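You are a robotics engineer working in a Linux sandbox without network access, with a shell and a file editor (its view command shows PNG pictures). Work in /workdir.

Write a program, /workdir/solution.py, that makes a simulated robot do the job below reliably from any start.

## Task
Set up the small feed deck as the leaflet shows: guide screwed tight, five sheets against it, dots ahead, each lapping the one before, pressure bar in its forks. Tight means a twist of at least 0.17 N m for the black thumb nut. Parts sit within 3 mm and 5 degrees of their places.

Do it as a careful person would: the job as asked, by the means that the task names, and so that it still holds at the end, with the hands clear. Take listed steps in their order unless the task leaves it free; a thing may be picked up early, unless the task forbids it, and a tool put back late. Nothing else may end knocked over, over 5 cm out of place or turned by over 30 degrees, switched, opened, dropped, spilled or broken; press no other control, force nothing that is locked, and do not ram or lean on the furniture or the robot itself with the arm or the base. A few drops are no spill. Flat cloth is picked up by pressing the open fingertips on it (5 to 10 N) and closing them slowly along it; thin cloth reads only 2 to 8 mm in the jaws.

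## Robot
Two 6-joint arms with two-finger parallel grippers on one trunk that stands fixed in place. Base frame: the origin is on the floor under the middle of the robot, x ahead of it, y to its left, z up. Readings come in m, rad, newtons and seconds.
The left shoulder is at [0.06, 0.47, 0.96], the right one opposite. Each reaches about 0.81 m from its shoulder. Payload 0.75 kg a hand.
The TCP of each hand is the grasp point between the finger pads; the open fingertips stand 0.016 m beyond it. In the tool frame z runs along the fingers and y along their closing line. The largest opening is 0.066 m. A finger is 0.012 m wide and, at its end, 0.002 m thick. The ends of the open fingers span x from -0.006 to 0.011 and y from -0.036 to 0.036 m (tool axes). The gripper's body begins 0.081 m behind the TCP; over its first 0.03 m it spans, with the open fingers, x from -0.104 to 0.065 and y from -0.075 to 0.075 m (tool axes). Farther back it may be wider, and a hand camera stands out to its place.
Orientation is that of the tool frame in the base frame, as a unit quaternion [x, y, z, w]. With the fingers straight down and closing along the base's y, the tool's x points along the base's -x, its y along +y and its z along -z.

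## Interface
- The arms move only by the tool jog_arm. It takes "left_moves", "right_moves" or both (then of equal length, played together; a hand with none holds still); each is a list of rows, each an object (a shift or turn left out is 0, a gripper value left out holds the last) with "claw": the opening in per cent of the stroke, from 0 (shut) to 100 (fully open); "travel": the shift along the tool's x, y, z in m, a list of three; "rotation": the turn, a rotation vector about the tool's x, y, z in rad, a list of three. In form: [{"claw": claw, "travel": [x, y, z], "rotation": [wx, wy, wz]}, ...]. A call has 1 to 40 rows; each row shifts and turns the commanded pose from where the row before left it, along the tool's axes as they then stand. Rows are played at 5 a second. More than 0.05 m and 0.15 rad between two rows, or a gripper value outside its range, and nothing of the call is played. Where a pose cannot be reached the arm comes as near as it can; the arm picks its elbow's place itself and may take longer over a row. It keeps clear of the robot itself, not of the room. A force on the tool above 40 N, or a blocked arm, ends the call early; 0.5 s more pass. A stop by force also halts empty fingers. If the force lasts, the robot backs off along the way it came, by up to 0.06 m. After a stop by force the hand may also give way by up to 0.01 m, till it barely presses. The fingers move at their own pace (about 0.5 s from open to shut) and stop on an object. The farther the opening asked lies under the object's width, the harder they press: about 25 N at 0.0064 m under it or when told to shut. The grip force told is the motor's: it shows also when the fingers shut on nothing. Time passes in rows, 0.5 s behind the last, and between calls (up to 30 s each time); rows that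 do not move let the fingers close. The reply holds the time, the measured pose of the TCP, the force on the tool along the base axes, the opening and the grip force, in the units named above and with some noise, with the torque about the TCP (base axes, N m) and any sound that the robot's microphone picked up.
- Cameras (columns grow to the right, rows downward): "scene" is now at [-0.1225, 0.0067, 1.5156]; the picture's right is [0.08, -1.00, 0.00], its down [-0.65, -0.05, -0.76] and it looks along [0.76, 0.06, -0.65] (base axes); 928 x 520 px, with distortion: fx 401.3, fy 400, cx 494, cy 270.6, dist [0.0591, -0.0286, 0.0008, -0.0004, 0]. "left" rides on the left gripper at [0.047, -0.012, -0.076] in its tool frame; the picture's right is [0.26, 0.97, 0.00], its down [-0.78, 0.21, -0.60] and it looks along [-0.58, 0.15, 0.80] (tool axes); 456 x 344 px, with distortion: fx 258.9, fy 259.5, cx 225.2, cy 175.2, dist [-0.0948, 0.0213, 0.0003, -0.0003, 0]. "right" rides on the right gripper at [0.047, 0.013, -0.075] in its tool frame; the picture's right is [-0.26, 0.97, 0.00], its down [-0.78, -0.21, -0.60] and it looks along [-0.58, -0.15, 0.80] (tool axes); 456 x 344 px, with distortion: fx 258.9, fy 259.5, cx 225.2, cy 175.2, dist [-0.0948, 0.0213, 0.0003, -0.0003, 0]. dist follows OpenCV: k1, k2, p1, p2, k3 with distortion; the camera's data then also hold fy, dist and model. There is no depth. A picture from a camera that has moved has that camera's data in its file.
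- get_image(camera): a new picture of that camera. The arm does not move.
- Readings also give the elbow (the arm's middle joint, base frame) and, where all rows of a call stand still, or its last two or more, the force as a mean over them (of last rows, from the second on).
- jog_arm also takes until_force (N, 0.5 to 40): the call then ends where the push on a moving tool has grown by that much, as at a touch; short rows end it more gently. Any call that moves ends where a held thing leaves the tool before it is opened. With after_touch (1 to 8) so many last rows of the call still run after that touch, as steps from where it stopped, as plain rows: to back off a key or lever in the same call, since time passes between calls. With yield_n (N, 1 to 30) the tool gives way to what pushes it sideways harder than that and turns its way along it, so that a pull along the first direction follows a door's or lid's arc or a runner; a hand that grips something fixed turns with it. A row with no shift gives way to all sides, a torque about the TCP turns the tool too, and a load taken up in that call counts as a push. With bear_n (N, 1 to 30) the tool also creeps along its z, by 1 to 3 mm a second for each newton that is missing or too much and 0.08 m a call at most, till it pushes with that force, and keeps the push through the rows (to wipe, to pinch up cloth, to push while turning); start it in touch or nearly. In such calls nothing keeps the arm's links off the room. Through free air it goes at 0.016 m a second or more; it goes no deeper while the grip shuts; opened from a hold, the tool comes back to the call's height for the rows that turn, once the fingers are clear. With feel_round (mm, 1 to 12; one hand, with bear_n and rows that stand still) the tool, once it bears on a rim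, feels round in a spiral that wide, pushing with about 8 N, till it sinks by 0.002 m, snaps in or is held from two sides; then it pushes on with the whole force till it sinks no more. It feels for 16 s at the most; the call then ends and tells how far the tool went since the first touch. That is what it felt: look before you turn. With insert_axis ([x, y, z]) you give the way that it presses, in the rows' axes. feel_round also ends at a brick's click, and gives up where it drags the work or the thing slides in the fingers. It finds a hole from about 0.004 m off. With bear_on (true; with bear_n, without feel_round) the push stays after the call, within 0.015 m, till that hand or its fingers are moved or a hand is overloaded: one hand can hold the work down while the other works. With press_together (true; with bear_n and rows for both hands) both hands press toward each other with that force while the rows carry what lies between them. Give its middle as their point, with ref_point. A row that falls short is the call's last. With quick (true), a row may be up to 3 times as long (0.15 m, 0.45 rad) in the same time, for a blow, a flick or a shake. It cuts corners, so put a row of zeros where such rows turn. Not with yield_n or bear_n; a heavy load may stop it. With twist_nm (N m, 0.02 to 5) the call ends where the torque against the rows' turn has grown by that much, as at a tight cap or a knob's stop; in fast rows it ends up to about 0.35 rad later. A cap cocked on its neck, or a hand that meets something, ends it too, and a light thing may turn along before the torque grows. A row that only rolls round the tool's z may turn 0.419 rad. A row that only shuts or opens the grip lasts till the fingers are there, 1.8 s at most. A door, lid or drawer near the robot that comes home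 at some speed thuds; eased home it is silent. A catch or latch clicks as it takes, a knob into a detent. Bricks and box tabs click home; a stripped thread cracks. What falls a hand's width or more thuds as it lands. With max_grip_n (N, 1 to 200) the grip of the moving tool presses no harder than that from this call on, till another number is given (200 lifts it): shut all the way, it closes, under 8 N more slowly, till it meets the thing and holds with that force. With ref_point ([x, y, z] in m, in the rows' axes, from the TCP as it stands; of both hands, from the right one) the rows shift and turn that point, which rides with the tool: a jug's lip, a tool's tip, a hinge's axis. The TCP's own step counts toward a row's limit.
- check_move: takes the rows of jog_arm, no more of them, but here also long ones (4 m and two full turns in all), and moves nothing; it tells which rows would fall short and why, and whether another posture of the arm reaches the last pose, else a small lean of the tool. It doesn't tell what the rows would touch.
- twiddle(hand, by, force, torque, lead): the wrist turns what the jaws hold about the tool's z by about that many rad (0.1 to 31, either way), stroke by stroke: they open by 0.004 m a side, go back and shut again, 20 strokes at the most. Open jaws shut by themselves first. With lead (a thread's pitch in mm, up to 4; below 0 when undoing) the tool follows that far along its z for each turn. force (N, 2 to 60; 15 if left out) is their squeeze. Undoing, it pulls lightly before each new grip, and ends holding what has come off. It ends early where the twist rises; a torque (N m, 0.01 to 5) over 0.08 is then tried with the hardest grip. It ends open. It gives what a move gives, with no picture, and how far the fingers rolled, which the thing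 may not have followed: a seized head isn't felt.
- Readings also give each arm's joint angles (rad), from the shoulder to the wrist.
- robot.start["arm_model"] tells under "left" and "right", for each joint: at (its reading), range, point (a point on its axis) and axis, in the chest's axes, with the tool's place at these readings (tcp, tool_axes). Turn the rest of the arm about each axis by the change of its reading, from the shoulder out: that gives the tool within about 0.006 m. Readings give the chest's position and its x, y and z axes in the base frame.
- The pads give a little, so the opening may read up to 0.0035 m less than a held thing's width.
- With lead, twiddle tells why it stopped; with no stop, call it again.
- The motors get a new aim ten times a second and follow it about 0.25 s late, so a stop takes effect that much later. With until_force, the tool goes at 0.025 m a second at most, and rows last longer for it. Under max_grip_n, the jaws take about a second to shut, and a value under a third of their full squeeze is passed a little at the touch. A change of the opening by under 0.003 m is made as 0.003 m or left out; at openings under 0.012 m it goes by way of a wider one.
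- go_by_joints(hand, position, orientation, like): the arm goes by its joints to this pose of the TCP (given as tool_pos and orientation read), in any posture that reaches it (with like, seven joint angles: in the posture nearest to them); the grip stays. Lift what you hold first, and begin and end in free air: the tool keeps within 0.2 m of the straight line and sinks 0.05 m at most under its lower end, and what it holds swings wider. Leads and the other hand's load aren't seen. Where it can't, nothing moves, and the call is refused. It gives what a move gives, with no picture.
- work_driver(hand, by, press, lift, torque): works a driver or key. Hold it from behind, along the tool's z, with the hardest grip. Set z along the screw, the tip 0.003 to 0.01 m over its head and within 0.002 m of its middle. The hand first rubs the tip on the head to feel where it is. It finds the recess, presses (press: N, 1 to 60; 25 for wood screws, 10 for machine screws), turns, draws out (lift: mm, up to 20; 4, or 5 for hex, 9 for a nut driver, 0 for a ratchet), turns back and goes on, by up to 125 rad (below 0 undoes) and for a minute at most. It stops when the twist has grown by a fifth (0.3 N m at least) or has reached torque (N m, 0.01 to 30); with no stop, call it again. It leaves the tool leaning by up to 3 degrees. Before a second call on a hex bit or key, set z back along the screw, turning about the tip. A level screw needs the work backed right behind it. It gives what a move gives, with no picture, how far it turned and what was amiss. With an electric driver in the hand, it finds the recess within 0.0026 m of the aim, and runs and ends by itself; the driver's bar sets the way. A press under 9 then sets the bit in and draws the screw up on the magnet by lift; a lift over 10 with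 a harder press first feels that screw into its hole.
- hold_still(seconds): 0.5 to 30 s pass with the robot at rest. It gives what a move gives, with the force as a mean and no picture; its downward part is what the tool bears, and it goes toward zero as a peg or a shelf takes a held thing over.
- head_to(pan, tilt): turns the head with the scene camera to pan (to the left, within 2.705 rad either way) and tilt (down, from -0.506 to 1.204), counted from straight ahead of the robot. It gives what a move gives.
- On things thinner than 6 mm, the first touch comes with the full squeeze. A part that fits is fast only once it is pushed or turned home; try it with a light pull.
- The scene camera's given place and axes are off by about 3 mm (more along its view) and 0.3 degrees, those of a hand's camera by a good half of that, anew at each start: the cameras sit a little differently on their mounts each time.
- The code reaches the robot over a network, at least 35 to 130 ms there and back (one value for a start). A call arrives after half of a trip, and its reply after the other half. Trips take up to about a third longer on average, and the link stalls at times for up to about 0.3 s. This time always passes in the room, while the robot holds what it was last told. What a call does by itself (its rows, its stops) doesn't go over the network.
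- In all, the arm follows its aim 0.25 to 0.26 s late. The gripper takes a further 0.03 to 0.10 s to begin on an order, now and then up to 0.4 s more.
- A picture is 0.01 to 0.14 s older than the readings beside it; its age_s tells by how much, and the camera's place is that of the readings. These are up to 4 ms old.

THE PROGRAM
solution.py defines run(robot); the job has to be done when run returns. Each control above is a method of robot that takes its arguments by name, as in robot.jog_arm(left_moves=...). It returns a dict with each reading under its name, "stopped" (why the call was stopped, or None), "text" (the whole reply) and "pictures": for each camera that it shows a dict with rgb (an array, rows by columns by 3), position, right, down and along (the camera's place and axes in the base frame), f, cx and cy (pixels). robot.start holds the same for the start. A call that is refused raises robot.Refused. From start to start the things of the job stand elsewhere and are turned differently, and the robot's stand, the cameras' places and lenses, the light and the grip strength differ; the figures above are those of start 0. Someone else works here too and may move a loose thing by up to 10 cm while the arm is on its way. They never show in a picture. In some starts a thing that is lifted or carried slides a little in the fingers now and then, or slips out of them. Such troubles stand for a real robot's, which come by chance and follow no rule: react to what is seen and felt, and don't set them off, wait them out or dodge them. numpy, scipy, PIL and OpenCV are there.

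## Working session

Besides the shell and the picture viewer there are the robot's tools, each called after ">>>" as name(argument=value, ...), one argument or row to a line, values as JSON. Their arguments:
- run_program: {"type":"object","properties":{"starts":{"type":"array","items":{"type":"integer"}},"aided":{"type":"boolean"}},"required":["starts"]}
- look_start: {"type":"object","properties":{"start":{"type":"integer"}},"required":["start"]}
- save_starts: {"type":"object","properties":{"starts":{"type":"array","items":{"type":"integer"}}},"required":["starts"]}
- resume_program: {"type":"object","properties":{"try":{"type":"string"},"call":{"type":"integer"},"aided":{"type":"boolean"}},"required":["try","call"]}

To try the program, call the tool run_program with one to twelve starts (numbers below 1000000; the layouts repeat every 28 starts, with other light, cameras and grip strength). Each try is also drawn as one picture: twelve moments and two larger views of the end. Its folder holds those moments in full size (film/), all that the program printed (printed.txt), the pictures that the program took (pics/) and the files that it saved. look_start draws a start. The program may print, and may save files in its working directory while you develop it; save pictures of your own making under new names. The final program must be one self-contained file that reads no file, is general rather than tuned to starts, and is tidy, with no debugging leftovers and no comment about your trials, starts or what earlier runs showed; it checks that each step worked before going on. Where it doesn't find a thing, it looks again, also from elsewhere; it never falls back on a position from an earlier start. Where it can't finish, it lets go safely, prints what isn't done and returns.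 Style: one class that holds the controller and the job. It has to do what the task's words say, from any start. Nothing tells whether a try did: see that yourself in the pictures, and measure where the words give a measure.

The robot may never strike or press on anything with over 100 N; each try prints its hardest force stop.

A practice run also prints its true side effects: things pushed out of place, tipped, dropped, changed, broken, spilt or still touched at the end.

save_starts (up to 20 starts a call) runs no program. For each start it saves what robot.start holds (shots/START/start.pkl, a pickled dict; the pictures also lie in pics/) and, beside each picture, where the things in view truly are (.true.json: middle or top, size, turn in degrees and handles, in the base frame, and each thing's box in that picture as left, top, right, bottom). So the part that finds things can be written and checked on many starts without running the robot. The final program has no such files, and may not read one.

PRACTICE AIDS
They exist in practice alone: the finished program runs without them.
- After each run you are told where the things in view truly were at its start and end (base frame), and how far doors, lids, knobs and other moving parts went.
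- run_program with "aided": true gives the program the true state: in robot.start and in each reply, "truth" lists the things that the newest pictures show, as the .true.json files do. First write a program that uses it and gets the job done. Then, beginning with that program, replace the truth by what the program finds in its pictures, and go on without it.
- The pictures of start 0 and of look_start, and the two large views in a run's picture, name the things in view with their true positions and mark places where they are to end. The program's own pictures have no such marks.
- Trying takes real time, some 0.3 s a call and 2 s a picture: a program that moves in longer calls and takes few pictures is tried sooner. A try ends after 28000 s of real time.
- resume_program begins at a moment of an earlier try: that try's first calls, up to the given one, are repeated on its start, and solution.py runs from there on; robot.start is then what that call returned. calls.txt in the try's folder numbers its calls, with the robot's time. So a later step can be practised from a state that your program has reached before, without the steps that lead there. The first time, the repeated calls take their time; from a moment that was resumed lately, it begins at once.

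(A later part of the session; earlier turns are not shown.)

```bash
cd /workdir && cat core.py
```

```text
from types import SimpleNamespace

import cv2
import numpy as np
from scipy.optimize import linprog
from scipy.spatial.transform import Rotation

MM = 0.001
UP = np.array([0.0, 0.0, 1.0])


# ---------------------------------------------------------------- poses (4 x 4 matrices)

def turn(vector):
    return Rotation.from_rotvec(vector).as_matrix()


def turn_of(matrix):
    return Rotation.from_matrix(matrix[:3, :3]).as_rotvec()


def about(axis, angle):
    c, s = np.cos(angle), np.sin(angle)
    return np.array({'x': [[1, 0, 0], [0, c, -s], [0, s, c]], 'y': [[c, 0, s], [0, 1, 0], [-s, 0, c]],
                     'z': [[c, -s, 0], [s, c, 0], [0, 0, 1]]}[axis], float)


def frame(position=(0, 0, 0), axes=np.eye(3)):
    pose = np.eye(4)
    pose[:3, :3], pose[:3, 3] = axes, position
    return pose


def inverse(pose):
    return frame(-pose[:3, :3].T @ pose[:3, 3], pose[:3, :3].T)


def carry(pose, points):
    return np.asarray(points) @ pose[:3, :3].T + pose[:3, 3]


def shifted(pose, shift):
    return frame(shift) @ pose


def nudged(pose, step, pivot):
    """The pose shifted by step[:3] and turned by step[3:] about a point, all in the outer axes."""
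    axes = turn(step[3:])
    return frame(pivot + step[:3] - axes @ pivot, axes) @ pose


def moves_about(pivot, shifts, turns):
    moves = np.tile(np.eye(4), (len(shifts), 1, 1))
    moves[:, :3, :3] = turn(turns)
    moves[:, :3, 3] = pivot + shifts - moves[:, :3, :3] @ pivot
    return moves


def gap(pose, target):
    """Shift and turn, in the outer axes, that take a pose to a target."""
    return np.r_[target[:3, 3] - pose[:3, 3], turn_of(target[:3, :3] @ pose[:3, :3].T)]


def yaw_of(pose):
    return np.arctan2(pose[1, 0], pose[0, 0])


def is_level(pose):
    return pose[2, 2] > 0.99


def unit(vectors):
    return vectors / np.maximum(np.linalg.norm(vectors, axis=-1, keepdims=True), 1e-12)


def without_roll(pose):
    """The pose, turned about its own x till its y is level."""
    across = unit(np.cross(UP, pose[:3, 0]))
    return frame(pose[:3, 3], np.c_[pose[:3, 0], across, np.cross(pose[:3, 0], across)])


# ---------------------------------------------------------------- shapes and their edges

def box(x, y, z, stuff):
    low, high = np.sort(np.array([x, y, z], float)).T * MM
    return SimpleNamespace(low=low, high=high, axis=None, stuff=stuff)


def rod(axis, middle, radius, span, stuff):
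    """A cylinder along one of the axes; middle holds its other two coordinates."""
    limits = [(m - radius, m + radius) for m in middle]
    limits.insert(axis, span)
    solid = box(*limits, stuff)
    solid.axis = axis
    return solid


def edges_of(solid, eye, spacing):
    """Points along the edges and the outline of a solid, with their directions."""
    points, tangents = [], []
    size, middle = solid.high - solid.low, (solid.high + solid.low) / 2

    def line(start, axis):
        count = int(size[axis] / spacing + 0.37) + 1
        along = np.eye(3)[axis]
        points.append(start + np.outer(((np.arange(count) + 0.5) / count - 0.5) * size[axis], along))
        tangents.append(np.tile(along, (count, 1)))

    if solid.axis is None:
        for axis in range(3):
            for signs in ((1, 1), (1, -1), (-1, 1), (-1, -1)):
                line(middle + np.insert(signs, axis, 0) * size / 2, axis)
    else:
        u, v, w = np.roll(np.eye(3), -solid.axis - 1, 0)
        radius = size @ u / 2
        count = int(9 * radius / spacing + 0.37) + 8
        angles = np.arange(count)[:, None] * 2 * np.pi / count
        for side in (-0.5, 0.5):
            points.append(middle + side * size * w + radius * (np.cos(angles) * u + np.sin(angles) * v))
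            tangents.append(np.cos(angles) * v - np.sin(angles) * u)
        a, b = (eye - middle) @ u, (eye - middle) @ v
        for side in (-1, 1):
            angle = np.arctan2(b, a) + side * np.arccos(min(1.0, radius / max(np.hypot(a, b), 1e-9)))
            line(middle + radius * (np.cos(angle) * u + np.sin(angle) * v), solid.axis)
    return np.vstack(points), np.vstack(tangents)


def outline_of(solids, spacing):
    return np.vstack([edges_of(solid, UP, spacing)[0] for solid in solids])


def underside_of(solids):
    """Points on the faces of a part that look down, a little in from its ends and sides."""
    halves = np.abs(outline_of(solids, 1.0)[:, :2]).max(0) - 2.5 * MM
    grid = np.stack(np.meshgrid(*[np.linspace(-half, half, 2 * int(half / (4 * MM)) + 3) for half in halves], [0.0]), -1)
    eye = -20 * UP
    rays = unit(grid.reshape(-1, 3) - eye)
    depth = cast([(solids, np.eye(4))], eye, rays)[0]
    return eye + depth[depth < np.inf, None] * rays[depth < np.inf]


def cast(bodies, eye, rays):
    """For each ray the nearest hit: distance, number of the solid, and how much its face looks up."""
    nearest = np.full(len(rays), np.inf)
    which, rise = np.full(len(rays), -1), np.zeros(len(rays))
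    number = 0
    for solids, pose in bodies:
        origin, local = carry(inverse(pose), eye), rays @ pose[:3, :3]
        local = np.where(np.abs(local) < 1e-9, 1e-9, local)
        for solid in solids:
            first, second = (solid.low - origin) / local, (solid.high - origin) / local
            enter, leave = np.minimum(first, second), np.maximum(first, second)
            hit = np.flatnonzero((enter.max(1) < np.minimum(leave.min(1), nearest)) & (leave.min(1) > 0))
            enter, leave, ray = enter[hit], leave[hit], local[hit]
            if solid.axis is None:
                near, far = enter.max(1), leave.min(1)
                normal = -np.sign(ray) * (enter == near[:, None])
            else:
                across = 1 - np.eye(3)[solid.axis]
                offset, flat = (origin - (solid.low + solid.high) / 2) * across, ray * across
                radius = ((solid.high - solid.low) * across).max() / 2
                a, b = (flat ** 2).sum(1), flat @ offset
                root = np.sqrt(np.maximum(b * b - a * (offset @ offset - radius ** 2), 0))
                mantle = (-b - root) / a
                near, far = np.maximum(mantle, enter[:, solid.axis]), np.minimum((root - b) / a, leave[:, solid.axis])
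                normal = np.where((near == mantle)[:, None], (offset + near[:, None] * flat) / radius,
                                  -np.sign(ray) * (1 - across))
            real = (near < far) & (near < nearest[hit]) & (near > 0)
            hit = hit[real]
            nearest[hit], which[hit], rise[hit] = near[real], number, normal[real] @ pose[2, :3]
            number += 1
    return nearest, which, rise


def screened(bodies, eye, points):
    """Which points some bodies hide from an eye."""
    return cast(bodies, eye, unit(points - eye))[0] < np.linalg.norm(points - eye, axis=1)


def tops_under(bodies, points):
    """How high the topmost of some bodies reaches at each of these places."""
    eye = points.mean(0) + 20 * UP
    rays = unit(points - eye)
    return eye[2] + cast(bodies, eye, rays)[0] * rays[:, 2]


def distances(bodies, points):
    """How far each point lies outside the nearest of the bodies; below 0 inside."""
    nearest = np.full(len(points), np.inf)
    for solids, pose in bodies:
        low, high = np.array([s.low for s in solids]), np.array([s.high for s in solids])
        offsets = np.abs(carry(inverse(pose), points)[:, None] - (low + high) / 2)
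        across = np.array([np.zeros(3) if s.axis is None else 1 - np.eye(3)[s.axis] for s in solids])
        beyond = np.where(across > 0, np.linalg.norm(offsets * across, axis=-1, keepdims=True), offsets) - (high - low) / 2
        outside = np.sqrt((np.maximum(beyond, 0) ** 2 * (1 - across / 2)).sum(-1))
        nearest = np.minimum(nearest, (outside + np.minimum(beyond.max(-1), 0)).min(1))
    return nearest


# ---------------------------------------------------------------- pictures

# Two convex pieces that cover a finger: x, distance outward from the pad, z (tool axes, mm).
FINGER = ([(7, 0, 17), (-5, 0, 17), (7, 2, 17), (-5, 2, 17), (27, 0, -47), (25, 19, -45), (-17, 0, -66), (-17, 20, -66)],
          [(25, 2, -43), (25, 27, -43), (30, 2, -50), (30, 27, -50), (24, 2, -62), (24, 27, -62), (-15, 2, -66),
           (-15, 27, -66)])


def make_view(picture, pose=None):
    """A picture with its lens and the camera's pose (x to the right, y down, z ahead)."""
    if pose is None:
        axes = np.array([picture['right'], picture['down'], picture['along']]).T
        pose = frame(picture['position'], Rotation.from_matrix(axes).as_matrix())
    rgb = np.asarray(picture['rgb'], np.float32)
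    return SimpleNamespace(rgb=rgb, smooth=cv2.GaussianBlur(rgb, (0, 0), 0.6), pose=pose, hidden=[], blurred={},
                           focal=np.array([picture['f'], picture.get('fy', picture['f'])]),
                           centre=np.array([picture['cx'], picture['cy']]),
                           dist=np.asarray(picture.get('dist', np.zeros(5)), float))


def hide_fingers(view, mount, opening):
    """Marks the part of a hand camera's picture that the fingers take up."""
    for piece in FINGER:
        for side in (-1, 1):
            corners = np.array(piece) * MM
            corners[:, 1] = side * (corners[:, 1] + opening / 2)
            local = carry(inverse(mount), corners)
            hull = cv2.convexHull(np.float32(local[:, :2] / np.maximum(local[:, 2:], 0.003)))[:, 0]
            sides = unit(np.roll(hull, -1, 0) - hull)
            outward = np.c_[sides[:, 1], -sides[:, 0]]
            view.hidden.append((outward, (outward * hull).sum(1)))


def lens(view, flat):
    """Pixels of points on the camera's plane z = 1."""
    k1, k2, p1, p2, k3 = view.dist
    x, y = flat[..., 0], flat[..., 1]
    r2 = np.minimum(x * x + y * y, 3.0)
    gain = 1 + r2 * (k1 + r2 * (k2 + r2 * k3))
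    bent = np.stack([x * gain + 2 * p1 * x * y + p2 * (r2 + 2 * x * x),
                     y * gain + p1 * (r2 + 2 * y * y) + 2 * p2 * x * y], -1)
    return bent * view.focal + view.centre


def flatten(view, points):
    local = carry(inverse(view.pose), points)
    return local[..., :2] / np.maximum(local[..., 2:], 1e-4)


def project(view, points):
    return lens(view, flatten(view, points))


def in_sight(view, points, margin=4):
    """Which points lie in the picture and beside the fingers; all in front, where hidden is None."""
    flat = flatten(view, points)
    if view.hidden is None:
        return (flat ** 2).sum(-1) < 2.6
    pixels = lens(view, flat)
    seen = (np.all((pixels > margin) & (pixels < np.array(view.rgb.shape[1::-1]) - 1 - margin), -1)
            & ((flat ** 2).sum(-1) < 2.6))
    for outward, limits in view.hidden:
        seen &= (flat @ outward.T - limits).max(-1) > (margin + 2) / view.focal[0]
    return seen


def covered(view):
    """The pixels that the fingers take up."""
    rows, columns = view.rgb.shape[:2]
    bent = (np.stack(np.meshgrid(np.arange(0, columns, 4), np.arange(0, rows, 4)), -1) + 1.5 - view.centre) / view.focal
    flat = bent / (1 + view.dist[0] * (bent ** 2).sum(-1, keepdims=True))
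    mask = np.zeros(flat.shape[:2], bool)
    for outward, limits in view.hidden:
        mask |= (flat @ outward.T - limits).max(-1) < 4 / view.focal[0]
    return cv2.resize(np.uint8(mask), (columns, rows), interpolation=cv2.INTER_NEAREST) > 0


def sample(image, pixels):
    spots = np.float32(pixels).reshape(len(pixels), -1, 2)
    values = cv2.remap(image, spots[..., 0], spots[..., 1], cv2.INTER_LINEAR, borderMode=cv2.BORDER_REPLICATE)
    return values.reshape(pixels.shape[:-1] + image.shape[2:])


def expected_edges(view, fitted, others, spacing):
    """The edges of some bodies that should show in a view, with the colours on their two sides."""
    eye, bodies = view.pose[:3, 3], fitted + others
    parts, number = [], 0
    for solids, pose in fitted:
        local_eye = carry(inverse(pose), eye)
        for solid in solids:
            points, tangents = edges_of(solid, local_eye, spacing)
            parts.append((carry(pose, points), tangents @ pose[:3, :3].T, np.full(len(points), number)))
            number += 1
    points, tangents, owner = (np.concatenate(column) for column in zip(*parts))
    keep = in_sight(view, points)
    points, tangents, owner = points[keep], tangents[keep], owner[keep]
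    rays, distance = unit(points - eye), np.linalg.norm(points - eye, axis=1)
    across = unit(np.cross(tangents, rays))
    depth, which, rise = (a.reshape(2, -1) for a in cast(
        bodies, eye, np.vstack([rays + across * 0.9 / view.focal[0], rays - across * 0.9 / view.focal[0]])))
    stuffs = np.array([s.stuff for solids, _ in bodies for s in solids] + ['any'])
    shade = np.where(stuffs[which] == 'alu', 0.9, 0.62 + 0.38 * np.clip(rise, 0, 1))
    colours = np.array([COLOURS[stuff] for stuff in stuffs], float)[which] * shade[..., None]
    slack = 8 * distance / view.focal[0]
    keep = (np.any((which == owner) & (np.abs(depth - distance) < slack), 0) & np.all(depth > distance - slack, 0)
            & (np.linalg.norm(np.log(colours[0] / colours[1]), axis=1) > 0.4)
            & (np.linalg.norm(np.cross(tangents, rays), axis=1) > 0.25))
    points, tangents, across = points[keep], tangents[keep], across[keep]
    pixels = project(view, points)
    along = unit(project(view, points + 1e-4 * tangents) - pixels)
    normals = np.c_[-along[:, 1], along[:, 0]]
    normals *= np.sign(((project(view, points + 1e-4 * across) - pixels) * normals).sum(1))[:, None]
    return SimpleNamespace(points=points, tangents=tangents, across=across, pixels=pixels, normals=normals,
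                           outer=colours[0][keep], inner=colours[1][keep])


def likeness(ratio, wanted):
    """How well a step in log colour fits the expected one, from 0 to 1."""
    size, wanted_size = np.linalg.norm(ratio, axis=-1), np.linalg.norm(wanted, axis=-1)
    cosine = (ratio * wanted).sum(-1) / np.maximum(size * wanted_size, 1e-6)
    share = size / wanted_size
    return np.clip((cosine - 0.6) / 0.3, 0, 1) * np.clip(np.minimum(2.2 * share - 0.2, 4.5 - share), 0, 1)


def find_edges(view, edges, reach):
    """How far along its normal each expected edge lies in the picture, and how sure that is."""
    steps = np.arange(-reach - 2, reach + 2.1, 0.5)
    along = np.c_[-edges.normals[:, 1], edges.normals[:, 0]]
    lines = edges.pixels[:, None] + steps[:, None] * edges.normals[:, None]
    profile = sum(sample(view.smooth, lines + side * along[:, None]) for side in (-0.8, 0, 0.8)) / 3
    wanted = np.log((edges.outer + 8) / (edges.inner + 8))[:, None]
    fit = likeness(np.log((profile[:, 6:] + 8) / (profile[:, :-6] + 8)), wanted)[:, 1:-1]
    slope = np.einsum('nkc,nc->nk', profile[:, 4:-2] - profile[:, 2:-4], unit(edges.outer - edges.inner))
    before, here, after = slope[:, :-2], slope[:, 1:-1], slope[:, 2:]
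    steps = steps[4:-4]
    score = fit * ((here >= before) & (here > after) & (here > 1.5))
    strength = here * score
    score = score * np.sqrt(np.maximum(strength, 0) / np.maximum(strength.max(1, keepdims=True), 1e-6))
    best = np.argmax(score * (1 - 0.5 * (steps / reach) ** 2), 1)
    pick = np.arange(len(best)), best
    shift = 0.25 * (before[pick] - after[pick]) / np.minimum(before[pick] - 2 * here[pick] + after[pick], -1e-6)
    return steps[best] + np.clip(shift, -0.25, 0.25), score[pick]


def edge_slopes(view, edges, pivot):
    """How each edge moves along its normal when its body is shifted, or turned about a point."""
    pull = np.stack([((project(view, edges.points + 1e-5 * axis) - edges.pixels) * edges.normals).sum(1) / 1e-5
                     for axis in np.eye(3)], 1)
    return np.c_[pull, np.cross(edges.points - pivot, pull)]


def edge_votes(view, edges, moves, width):
    """For each of many moves (4 x 4) of the expected edges, how well the picture agrees, from 0 to 1."""
    few = np.linspace(0, len(edges.points) - 1, min(200, len(edges.points))).astype(int)
    if width not in view.blurred:
        view.blurred[width] = np.log(cv2.GaussianBlur(view.rgb, (0, 0), 0.45 * width) + 8), np.float32(~covered(view))
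    image, free = view.blurred[width]
    wanted = 0.8 * np.log((edges.outer[few] + 8) / (edges.inner[few] + 8))
    span = edges.across[few] * np.linalg.norm(edges.points[few] - view.pose[:3, 3], axis=1)[:, None] * width / view.focal[0]
    points = np.float32(np.vstack([edges.points[few] + span, edges.points[few] - span]))
    rows, columns = view.rgb.shape[:2]
    votes = []
    for chunk in np.array_split(np.float32(inverse(view.pose) @ moves), 1 + len(moves) // 1000):
        local = points @ chunk[:, :3, :3].transpose(0, 2, 1) + chunk[:, None, :3, 3]
        pixels = lens(view, local[..., :2] / np.maximum(local[..., 2:], 0.01))
        outer, inner = np.split(sample(image, pixels), 2, 1)
        seen = sample(free, pixels) * np.all((pixels > 0) & (pixels < (columns - 1, rows - 1)), -1)
        seen = np.minimum(*np.split(seen, 2, 1))
        agreement = np.clip(1 - np.linalg.norm(outer - inner - wanted, axis=-1) / np.linalg.norm(wanted, axis=1), 0, 1)
        votes.append((agreement * seen).sum(1) / np.maximum(seen.sum(1), 0.7 * len(few)))
    return np.concatenate(votes)


def fit_edges(view, fitted, others, pivot, spread, reaches=(6, 4, 2.5, 2), spacing=3 * MM, step=None, along=False):
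    """The shift and turn about a point that lay the edges of some bodies onto those in the picture.

    spread is the covariance of that step before the picture is taken into account. With along,
    the other bodies move too, as when it is the camera whose pose is in doubt.
    """
    step = np.zeros(6) if step is None else step.copy()
    stiffness = np.linalg.inv(spread)
    for reach in reaches:
        moved, rest = ([(solids, nudged(pose, step, pivot)) for solids, pose in group] for group in (fitted, others))
        edges = expected_edges(view, moved, rest if along else others, spacing)
        if len(edges.points) < 8:
            return SimpleNamespace(step=step, spread=spread, share=0.0, count=0, good=[])
        offsets, sureness = find_edges(view, edges, reach)
        slopes = edge_slopes(view, edges, pivot + step[:3])
        change = np.zeros(6)
        for scale in reach * np.array([1.2, 0.9, 0.7, 0.6, 0.5]):
            misses = offsets - slopes @ change
            weights = sureness / (1 + (misses / (0.6 * scale)) ** 2) ** 2
            weights = weights / (0.5 ** 2 * max(1.0, weights.sum() / 40))
            firmness = slopes.T @ (slopes * weights[:, None]) + stiffness
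            change = np.linalg.solve(firmness, slopes.T @ (weights * offsets) - stiffness @ step)
        step = np.r_[step[:3] + change[:3], turn_of(turn(change[3:]) @ turn(step[3:]))]
    good = (sureness > 0.25) & (np.abs(offsets - slopes @ change) < 1.2)
    return SimpleNamespace(step=step, spread=np.linalg.inv(firmness), share=good.mean(), count=int(good.sum()), good=good,
                           edges=edges)


def search_aim(view, fitted, others, angle):
    """The turn about the camera, up to this angle, that lays some bodies roughly onto the picture."""
    edges = expected_edges(view, fitted, others, 6 * MM)
    if len(edges.points) < 8:
        return np.zeros(3)
    sweeps = [np.arange(-int(angle / pace), int(angle / pace) + 1) * pace for pace in (0.012, 0.012, 0.03)]
    turns = np.stack(np.meshgrid(*sweeps), -1).reshape(-1, 3) @ view.pose[:3, :3].T
    turns = turns[np.linalg.norm(turns, axis=1) < 1.15 * angle]
    votes = edge_votes(view, edges, moves_about(view.pose[:3, 3], np.zeros_like(turns), turns), 3.0)
    return turns[np.argmax(votes * (1 - 0.1 * (turns ** 2).sum(1) / angle ** 2))]


def is_near(view, pose):
    return np.linalg.norm(pose[:3, 3] - view.pose[:3, 3]) < 0.5


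def search_level(view, solids, pose, ground, span, yaws, taken=(), width=None):
    """The better poses, each with its vote, of a thing that may have been shifted level by up to span, and turned.

    Its middle lies neither on nor behind any of the bodies in taken.
    """
    origin, width = pose[:3, 3], width or (3.0 if is_near(view, pose) else 1.5)
    pace = 1.1 * width * np.linalg.norm(origin - view.pose[:3, 3]) / view.focal[0]
    sweeps = [np.arange(-int(extent / pace), int(extent / pace) + 1) * pace for extent in span]
    shifts = np.stack(np.meshgrid(*sweeps, [0.0]), -1).reshape(-1, 3)
    middles = origin + shifts
    shifts = shifts[(distances(taken, middles) > 6 * MM) & (np.abs(flatten(view, middles)) < 1.3).all(1)
                    & ~screened(taken, view.pose[:3, 3], middles + 0.01 * UP)]
    bare = SimpleNamespace(**{**vars(view), 'hidden': None})
    found = []
    for yaw in yaws if len(shifts) else ():
        turned = nudged(pose, np.r_[0, 0, 0, 0, 0, yaw], origin)
        edges = expected_edges(bare, [(solids, turned)], ground, 4 * MM)
        if len(edges.points) >= 8:
            votes = edge_votes(view, edges, moves_about(origin, shifts, np.zeros_like(shifts)), width)
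            found += [(votes[i], shifted(turned, shifts[i])) for i in np.argsort(-votes)[:1 + len(votes) // 50]]
    return found


def likeliest(found, count):
    """Of some poses with their votes, the best that lie apart."""
    picked = []
    for _, pose in sorted(found, key=lambda pair: -pair[0]):
        if len(picked) < count and all(np.linalg.norm(pose[:3, 3] - other[:3, 3]) > 0.022 for other in picked):
            picked.append(pose)
    return picked
```

```bash
cd /workdir && cat shapes.py arm.py kinds.py main.py
```

```text
# ---------------------------------------------------------------- the parts (mm, in their own frames)

# Colours under neutral light; only their ratios count. 'any' makes no edges.
COLOURS = dict(bed=(215, 205, 200), belt=(58, 80, 50), blue=(22, 80, 160), stop=(66, 58, 56), mat=(108, 120, 102),
               steel=(70, 68, 66), red=(195, 60, 55), alu=(160, 155, 150), nut=(42, 40, 40), paper=(236, 225, 205),
               dot=(145, 35, 32), rubber=(75, 42, 32), brass=(170, 128, 50), black=(12, 12, 12), any=(np.nan,) * 3)

# Deck: origin on the board under its middle, x along the feed, y to the left.
BED, BELT, STUD_TOP, FORK_TOP = 37.0, 41.1, 55.0, 75.0
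STUDS = ((47.4, 90), (-77.6, 90))
TAILS = tuple(73.1 - 45 * i for i in range(5))
FORK_X = 107.3
DECK = ([box((-115, 141.5), (-117.5, 117.5), (22, BED), 'bed'),
         box((128.4, 138.4), (-115.6, 45.6), (BED, 48.7), 'stop'),
         box((-144.3, -138.7), (-130, 130), (3, 22.8), 'blue'),
         rod(1, (-124, BED - 11), 11, (-117.5, 117.5), 'any')]
        + [box((-122, 128.4), (y - 9.95, y + 9.95), (BED, BELT), 'belt') for y in (32, 0, -60, -92)]
        + [box((-138.7, 145.2), (side * 117.5, side * 130.2), (3, BED), 'blue') for side in (1, -1)]
        + [box((95.9, 118.6), (side * 112.5, side * 129.5), (BED, FORK_TOP), 'blue') for side in (1, -1)]
        + [rod(2, stud, 2.95, (BED, STUD_TOP), 'steel') for stud in STUDS]
        + [box((x - 0.8, x + 0.8), (-117.5, -110.5), (BED, BED + 0.05), 'red') for x in TAILS])
DECK_BLOCK = [box((-144.3, 145.2), (-130.2, 130.2), (0, BED), 'any')]

# The board, and the table under it.
BOARD = [box((-175, 385), (-400, 400), (-6, 0), 'mat'), box((-2000, 2000), (-2000, 2000), (-40, -6), 'any')]

# Guide: origin under its middle, the wall on its right. On the bed, the wall's shadow blurs its edges.
WALL_Y, WALL_TOP, PLATE = -26.0, 21.0, 3.0
HOLES = ((45, 11.5), (-80, 11.5))
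GUIDE = ([box((-109.8, 109.8), (-24.5, 27.4), (0, PLATE), 'alu'), box((-109.8, 109.8), (-27.4, -24.5), (0, WALL_TOP), 'alu')]
         + [rod(2, hole, 3.5, (PLATE, PLATE + 0.05), 'belt') for hole in HOLES])
FITTED_GUIDE = [GUIDE[0], box((-109.8, 109.8), (-27.4, -24.5), (0, WALL_TOP), 'any')]

# Nut: origin in the middle of its underside.
NUT_HEIGHT = 14.0
NUT = [rod(2, (0, 0), 12, (4.3, NUT_HEIGHT), 'nut'), rod(2, (0, 0), 7, (0, 4.3), 'nut'),
       rod(2, (0, 0), 3.35, (NUT_HEIGHT, NUT_HEIGHT + 0.05), 'black')]

# Sheet: origin in the middle of its underside, x along it, the dots on its left.
SHEET_THICKNESS, SHEET_HALF_WIDTH = 2.6, 27.2
SHEET = ([box((-80.2, 80.2), (-SHEET_HALF_WIDTH, SHEET_HALF_WIDTH), (0, SHEET_THICKNESS), 'paper')]
         + [rod(2, (x, 17), 4.1, (SHEET_THICKNESS, SHEET_THICKNESS + 0.05), 'dot') for x in (-57, -19, 19, 57)])
STAND = [box((x - 4, x + 4), (-18, 18), (0, 8.6), 'any') for x in (-55, 55)]

# Bar: origin in the middle of its shaft, x along it toward the short end.
BAR = ([rod(0, (0, 0), 4, (-122, 122), 'steel')]
       + [rod(0, (0, 0), 21.5, (x - 5, x + 5), 'rubber') for x in (0, 60)]
       + [rod(0, (0, 0), 8, (x - 9, x + 9), 'brass') for x in (0, 60)])

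# The room: about how high the board lies, and the plate that the arms stand on (base frame, m).
TABLE_HEIGHT = 0.74
PLATE_FRONT, PLATE_TOP = 0.18, 0.828
ARM_PLATE = [box((-300, 1000 * PLATE_FRONT), (-610, 610), (780, 1000 * PLATE_TOP), 'any')], np.eye(4)

# Leaflet: it leans back from this pose in the deck's frame.
LEAFLET = [box((0, 20), (-212, 212), (0, 330), 'paper')], frame([0.182, 0, 0], about('y', 0.63))

# Where the parts belong on the deck (mm), how much thread a nut runs down, and twists for it (N m).
SHEET_Y, SHEET_STEP = -29.8, 45.0
THREAD, SNUG, TIGHT, AMPLE = 6.3, 0.13, 0.18, 0.37
STAGING_COST, CLEARLY = 4.0, 0.13
ATTEMPTS, REPEATS = 14, 6
WHOLE_BOARD = (0.22, 0.45)


# ---------------------------------------------------------------- the arms

DOWN = np.diag([-1.0, 1.0, -1.0])
FULL_OPENING = 0.066
PAD = np.array([2, 0, 10]) * MM
WRIST_REACH = 0.594
JOINT_LOW = np.array([-3.0, -1.75, 0.3, -2.0, 0.25, -2.95])
JOINT_HIGH = np.array([3.0, 1.19, 2.95, 2.0, 2.12, 2.95])
JOINT_PLAY = np.array([0.0045, 0.011, 0.0075, 0.003, 0.003, 0.008])
SAG = np.array([0, -0.02, -0.006, 0, 0, 0])
JOINT_LEVER = np.array([0.5, 0.55, 0.35, 0.2, 0.2, 0.06])

# Lines on the outline of an open finger (tool axes, mm): for the one farther from the camera, and the nearer one.
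OUTLINE = (((-2.86, 33, 12), (-14.17, 33, -42)), ((0, 33, 16.42), (7, 33, 16.41)), ((9.3, 33.24, 13), (17.2, 48.86, -25))), \
          (((-1.62, 33, 12), (-6.46, 33, -42)), ((0, 33, 15.39), (7, 33, 15.05)), ((9.3, 34.63, 13), (17.2, 50.14, -25)))


def shoulder_of(side):
    return np.array([0.06, -0.47 * side, 0.96])


def forward(side, joints):
    """The tool's pose at these joint angles, and how it shifts and turns with each of them."""
    shoulder = shoulder_of(side)
    upper = about('z', side * joints[0]) @ about('y', joints[1])
    fore = upper @ about('y', joints[2])
    rolled = fore @ about('z', side * joints[3])
    hand = rolled @ about('y', joints[4]) @ about('z', side * joints[5])
    elbow = shoulder + upper @ [0.06, 0, 0.3]
    wrist = elbow + 0.3 * fore[:, 2]
    tool = wrist + 0.2 * hand[:, 2]
    axes = np.array([side * UP, upper[:, 1], upper[:, 1], side * fore[:, 2], rolled[:, 1], side * hand[:, 2]])
    levers = tool - np.array([shoulder, shoulder, elbow, wrist, wrist, wrist])
    return frame(tool, hand), np.c_[np.cross(axes, levers), axes].T


def wrist_of(side, pose):
    return pose[:3, 3] - 0.2 * pose[:3, 2] - shoulder_of(side)


def joints_for(side, pose):
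    wrist, upper, crank = wrist_of(side, pose), np.hypot(0.3, 0.06), np.arctan2(0.06, 0.3)
    heading = np.arctan2(wrist[1], wrist[0])
    bend = np.arccos(np.clip((wrist @ wrist - upper ** 2 - 0.09) / (0.6 * upper), -1, 1))
    lean = np.arctan2(np.hypot(*wrist[:2]), wrist[2]) - np.arctan2(0.3 * np.sin(bend), upper + 0.3 * np.cos(bend))
    hand = (about('z', heading) @ about('y', lean + bend)).T @ pose[:3, :3]
    return np.array([side * heading, lean - crank, bend + crank, side * np.arctan2(hand[1, 2], hand[0, 2]),
                     np.arccos(np.clip(hand[2, 2], -1, 1)), side * np.arctan2(hand[2, 1], -hand[2, 0])])


def drawn_in(side, pose, limit):
    """The pose, moved level toward the shoulder as far as needed to reach it."""
    wrist = wrist_of(side, pose)
    excess = np.hypot(*wrist[:2]) - np.sqrt(limit ** 2 - wrist[2] ** 2)
    return shifted(pose, -max(excess, 0) * unit(wrist * [1, 1, 0]))


def tool_axes(heading, pitch=0.0, roll=0.0):
    """Fingers down, then pitched ahead and rolled to the left, for a hand that faces this heading."""
    return about('z', heading) @ about('x', roll) @ about('y', -pitch) @ DOWN


def way_out(tool):
    """The direction nearest to straight up in which the fingers slide off what is between them."""
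    return unit(UP - tool[2, 1] * tool[:3, 1])


def between(start, end, pace, turn_pace=0.12):
    """Poses at even steps on the straight way to the end."""
    step = gap(start, end)
    count = int(max(np.linalg.norm(step[:3]) / pace, np.linalg.norm(step[3:]) / turn_pace)) + 1
    return [nudged(start, step * (i + 1) / count, start[:3, 3]) for i in range(count)]


def hand_points(opening):
    """Points on the hand (tool axes), and how far each should keep from things."""
    points = []
    for z in (16, 12, 8, 3, -3, -10, -18, -28, -38, -48, -58, -66):
        back, front = np.interp(-z, (-16, 66), (-5, -17)), np.interp(-z, (-16, 25, 50, 66), (9, 18, 30, 24))
        thickness = np.interp(-z, (-16, 25, 45), (2, 16, 27))
        points += [(x, side * (opening / MM / 2 + y), z) for x in (back, (back + front) / 2, front)
                   for y in (0, thickness) for side in (-1, 1)]
    points += [(x, y, z) for x in (-30, 0, 30) for y in np.arange(-75, 76, 15) for z in (-81, -100)]
    points += [(x, y, z) for x in (-104, -70, 48, 65) for y in (-30, -10, 10, 30) for z in (-81, -111)]
    points += [(x, y, z) for x in (-35, 35) for y in (-35, 35) for z in (-140, -170, -200)]
    points = np.array(points) * MM
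    return points, np.interp(-points[:, 2], (-0.016, 0.02, 0.08), (0.8 * MM, 3 * MM, 6 * MM))


OPEN_HAND = hand_points(FULL_OPENING)[0]


def grip_at(x, y, floor, heading, pitch):
    """The tool's pose with the pads at a place (mm) and the fingertips down to a level; angles in degrees."""
    axes = tool_axes(np.radians(heading), np.radians(pitch))
    height = floor + 6 * abs(axes[2, 2]) + 7 * abs(axes[2, 0])
    return frame(np.array([x, y, height]) * MM - axes @ PAD, axes)


def outline_edges(view, tool, near_side):
    """The open fingers' outline as expected edges."""
    points, pixels, normals = [], [], []
    for side in (-1, 1):
        middle = project(view, carry(tool, np.array([5, 36 * side, -5]) * MM))
        for ends, count in zip(OUTLINE[int(side == near_side)], (16, 5, 12)):
            line = carry(tool, np.linspace(*np.array(ends) * [1, side, 1] * MM, count))
            spots = project(view, line)
            normal = unit(np.gradient(spots, axis=0))[:, ::-1] * [-1, 1]
            points.append(line), pixels.append(spots)
            normals.append(normal * np.sign(((spots - middle) * normal).sum()))
    shade = np.ones((sum(map(len, points)), 3))
    return SimpleNamespace(points=np.vstack(points), pixels=np.vstack(pixels), normals=np.vstack(normals),
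                           outer=110 * shade, inner=30 * shade)


def mount_from_fingers(views, mount):
    """Where the camera truly sits on the tool, from pictures that show the open fingers."""
    mount = mount.copy()
    for reach in (14, 10, 6, 4, 3, 2):
        firmness, pull = np.eye(3) / (3 * MM) ** 2, np.zeros(3)
        for view in views:
            view = SimpleNamespace(**{**vars(view), 'pose': mount})
            edges = outline_edges(view, np.eye(4), np.sign(mount[1, 3]))
            offsets, sureness = find_edges(view, edges, reach)
            slopes = edge_slopes(view, edges, np.zeros(3))[:, :3]
            weights = sureness / (1 + (offsets / (0.5 * reach)) ** 2) ** 2 * (edges.pixels[:, 1] < len(view.rgb) - 5)
            firmness += slopes.T @ (slopes * weights[:, None])
            pull += slopes.T @ (weights * offsets)
        mount[:3, 3] -= np.linalg.solve(firmness, pull)
    return mount


# ---------------------------------------------------------------- how each kind of part is held and put down

def spread_of(level, height, tilt, yaw):
    """Covariance of a pose from its likely errors in mm and degrees."""
    return np.diag(np.r_[np.array([level, level, height]) * MM, np.radians([tilt, tilt, yaw])] ** 2)


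def pose_at(x, y, z, yaw=0.0):
    """A level pose from mm and degrees."""
    return frame(np.array([x, y, z]) * MM, about('z', np.radians(yaw)))


def turned_ways(axis, degrees, price):
    """Turns of a part about one of its own axes, each with its cost."""
    return [(price * (angle / 45) ** 2, frame(axes=about(axis, np.radians(angle)))) for angle in degrees]


def raised_ways(lifts, rolls):
    """Poses from which a sheet may be let go: lifted a little, and with its front edge tipped up."""
    rear = np.array([0, -SHEET_HALF_WIDTH * MM, 0])
    return [(lift / 8 + (roll / 13) ** 2, nudged(np.eye(4), np.r_[0, 0, lift * MM, np.radians(roll), 0, 0], rear))
            for lift in lifts for roll in rolls]


# grips: where the tool may hold the part; ways and releases: how else the part may be posed at its pick and its
# place; stages: where on the deck it may be put down between two grips; play: how it may sit in the fingers;
# limits: how far it may be seen off its place (along its x, y and z in mm, turned in degrees); twins: other poses
# in which it looks much the same; shows: the least share of its edges that a hand's camera finds.
AS_IT_IS = turned_ways('z', [0], 0)
ANY_HEADING = turned_ways('z', range(-135, 136, 15), 0.02)
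BAR_LYING = frame([0, 0, 22 * MM], about('y', -0.044))
KINDS = SimpleNamespace(
    guide=SimpleNamespace(
        name='guide', solids=GUIDE, fitted=FITTED_GUIDE, lying=pose_at(0, 0, 0.5), round=False, limits=(4, 4, 3, 2.5),
        twins=[pose_at(0, 0, 0, 180)], shows=0.55,
        width=3 * MM, opening=26 * MM, shut=0.0, release=20 * MM, force=200, play=(1, 0.5, 0.6, 3, 1, 0.7),
        grips=[((pitch / 35) ** 2 + (x / 25) ** 2, grip_at(x, WALL_Y, PLATE + 3, 0, pitch))
               for x in (0, -15, -30) for pitch in (0, 10, 20, 30, 38, 45, -12, -25)],
        ways=AS_IT_IS, releases=AS_IT_IS, stages=[pose_at(-5, y, BELT) for y in (-30, 16, -76)]),
    nut=SimpleNamespace(
        name='nut', solids=NUT, fitted=NUT, lying=pose_at(0, 0, 0.5), round=True, limits=(4, 4, 3, 180),
        twins=[], shows=0.5,
        width=24.2 * MM, opening=40 * MM, shut=0.0, release=34 * MM, force=200, play=(1.5, 0.5, 0.4, 0.3, 0.5, 0.3),
        grips=[((pitch / 22) ** 2, grip_at(1, 0, 3.5, 0, pitch)) for pitch in (0, 10, 20, 28, 35, 42, 48, -15, -30)],
        ways=ANY_HEADING, releases=ANY_HEADING, stages=[pose_at(-90, y, BELT) for y in (32, 0, -60, -92)]),
    sheet=SimpleNamespace(
        name='sheet', solids=SHEET, fitted=SHEET, lying=pose_at(0, 0, 8.8), round=False, limits=(2.2, 2.2, 2.5, 3.5),
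        twins=[pose_at(0, 0, 0, 180), pose_at(38, 0, 0), pose_at(-38, 0, 0)], shows=0.55,
        width=54.4 * MM, opening=FULL_OPENING, shut=47 * MM, release=FULL_OPENING, force=8, play=(2, 1, 1.5, 1, 2, 1),
        grips=[((pitch / 40) ** 2 + (x / 35) ** 2, grip_at(x * way, 0, -2.5, 90 - 90 * way, pitch))
               for way in (1, -1) for x in (0, -10, -28, -45, -66, 10, 28) for pitch in (0, 12, 22, 32, 40, -15)]
        + [(8 + (pitch / 25) ** 2 + (x / 25) ** 2, grip_at(x * way, 0, 1.5, 90 - 90 * way, pitch))
           for way in (1, -1) for x in (0, -20) for pitch in (0, 12, 22, 32, 40)],
        ways=AS_IT_IS, releases=raised_ways((2, 4.5, 7, 10), (0, 5, 10, 15, 20)),
        stages=[pose_at(x, y, BELT, -90) for x in (-100, -55) for y in (-36, -45)]),
    bar=SimpleNamespace(
        name='bar', solids=BAR, fitted=BAR, lying=BAR_LYING, round=False, limits=(2.2, 4.5, 3, 1.5),
        twins=[pose_at(60, 0, 0, 180), pose_at(60, 0, 0), pose_at(-60, 0, 0)], shows=0.42,
        width=8 * MM, opening=24 * MM, shut=0.0, release=20 * MM, force=200, play=(2, 0.5, 1.5, 0.3, 3, 0.7),
        grips=[((pitch / 30) ** 2 + abs(x - 30) / 100, grip_at(x + 0.25 * pitch * way, 0, -9, 90 - 90 * way, pitch))
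               for way in (1, -1) for x in (30, -28) for pitch in (0, 10, 20, -10, -20, -28)],
        ways=turned_ways('x', (0, 15, -15, 30, -30), 2), releases=turned_ways('x', range(-48, 49, 8), 1.5),
        stages=[pose_at(-40, y, 0) @ BAR_LYING for y in (-230, -290)]))
STROKE_GRIPS = [(pitch, 3.5) for pitch in (0, 10, 18, 25, 31, 37, 43, 48, 52, 56)] + [(pitch, 6) for pitch in (39, 42, 45, 48)]
GUIDE_PLACE, BAR_PLACE = pose_at(2.4, 78.5, BED), pose_at(FORK_X, 0, 66, -90)

# Where the shut fingertips stand behind the tail of a sheet before they push it, and the gap to it (mm).
PUSH_GAP = 4.0
PUSH_TIPS = [((pitch / 30) ** 2, grip_at(0, -SHEET_HALF_WIDTH - PUSH_GAP - 3, -2, heading, pitch))
             for heading in (0, 180) for pitch in (0, 12, 22, 32, 40)]

# Where they stand over the top of a part before they drag it.
DRAG_TIPS = [((pitch / 30) ** 2, grip_at(0, 0, 5, heading, pitch)) for heading in (0, 45, -45, 90, -90) for pitch in (0, 15, 30, 42, -15)]


def misfit(kind, pose, place):
    """How far a part lies from its place, as a share of its limits."""
    axes = 1 if kind is KINDS.bar else 3
    turned = np.arccos(np.clip((pose[:3, :axes] * place[:3, :axes]).sum(0).min(), -1, 1))
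    shares = np.r_[carry(inverse(place), pose[:3, 3]) / MM, np.degrees(turned)] / kind.limits
    return max(np.hypot(*shares[:2]), *np.abs(shares[2:]))


def run(robot):
    FeedDeckJob(robot).run()
```

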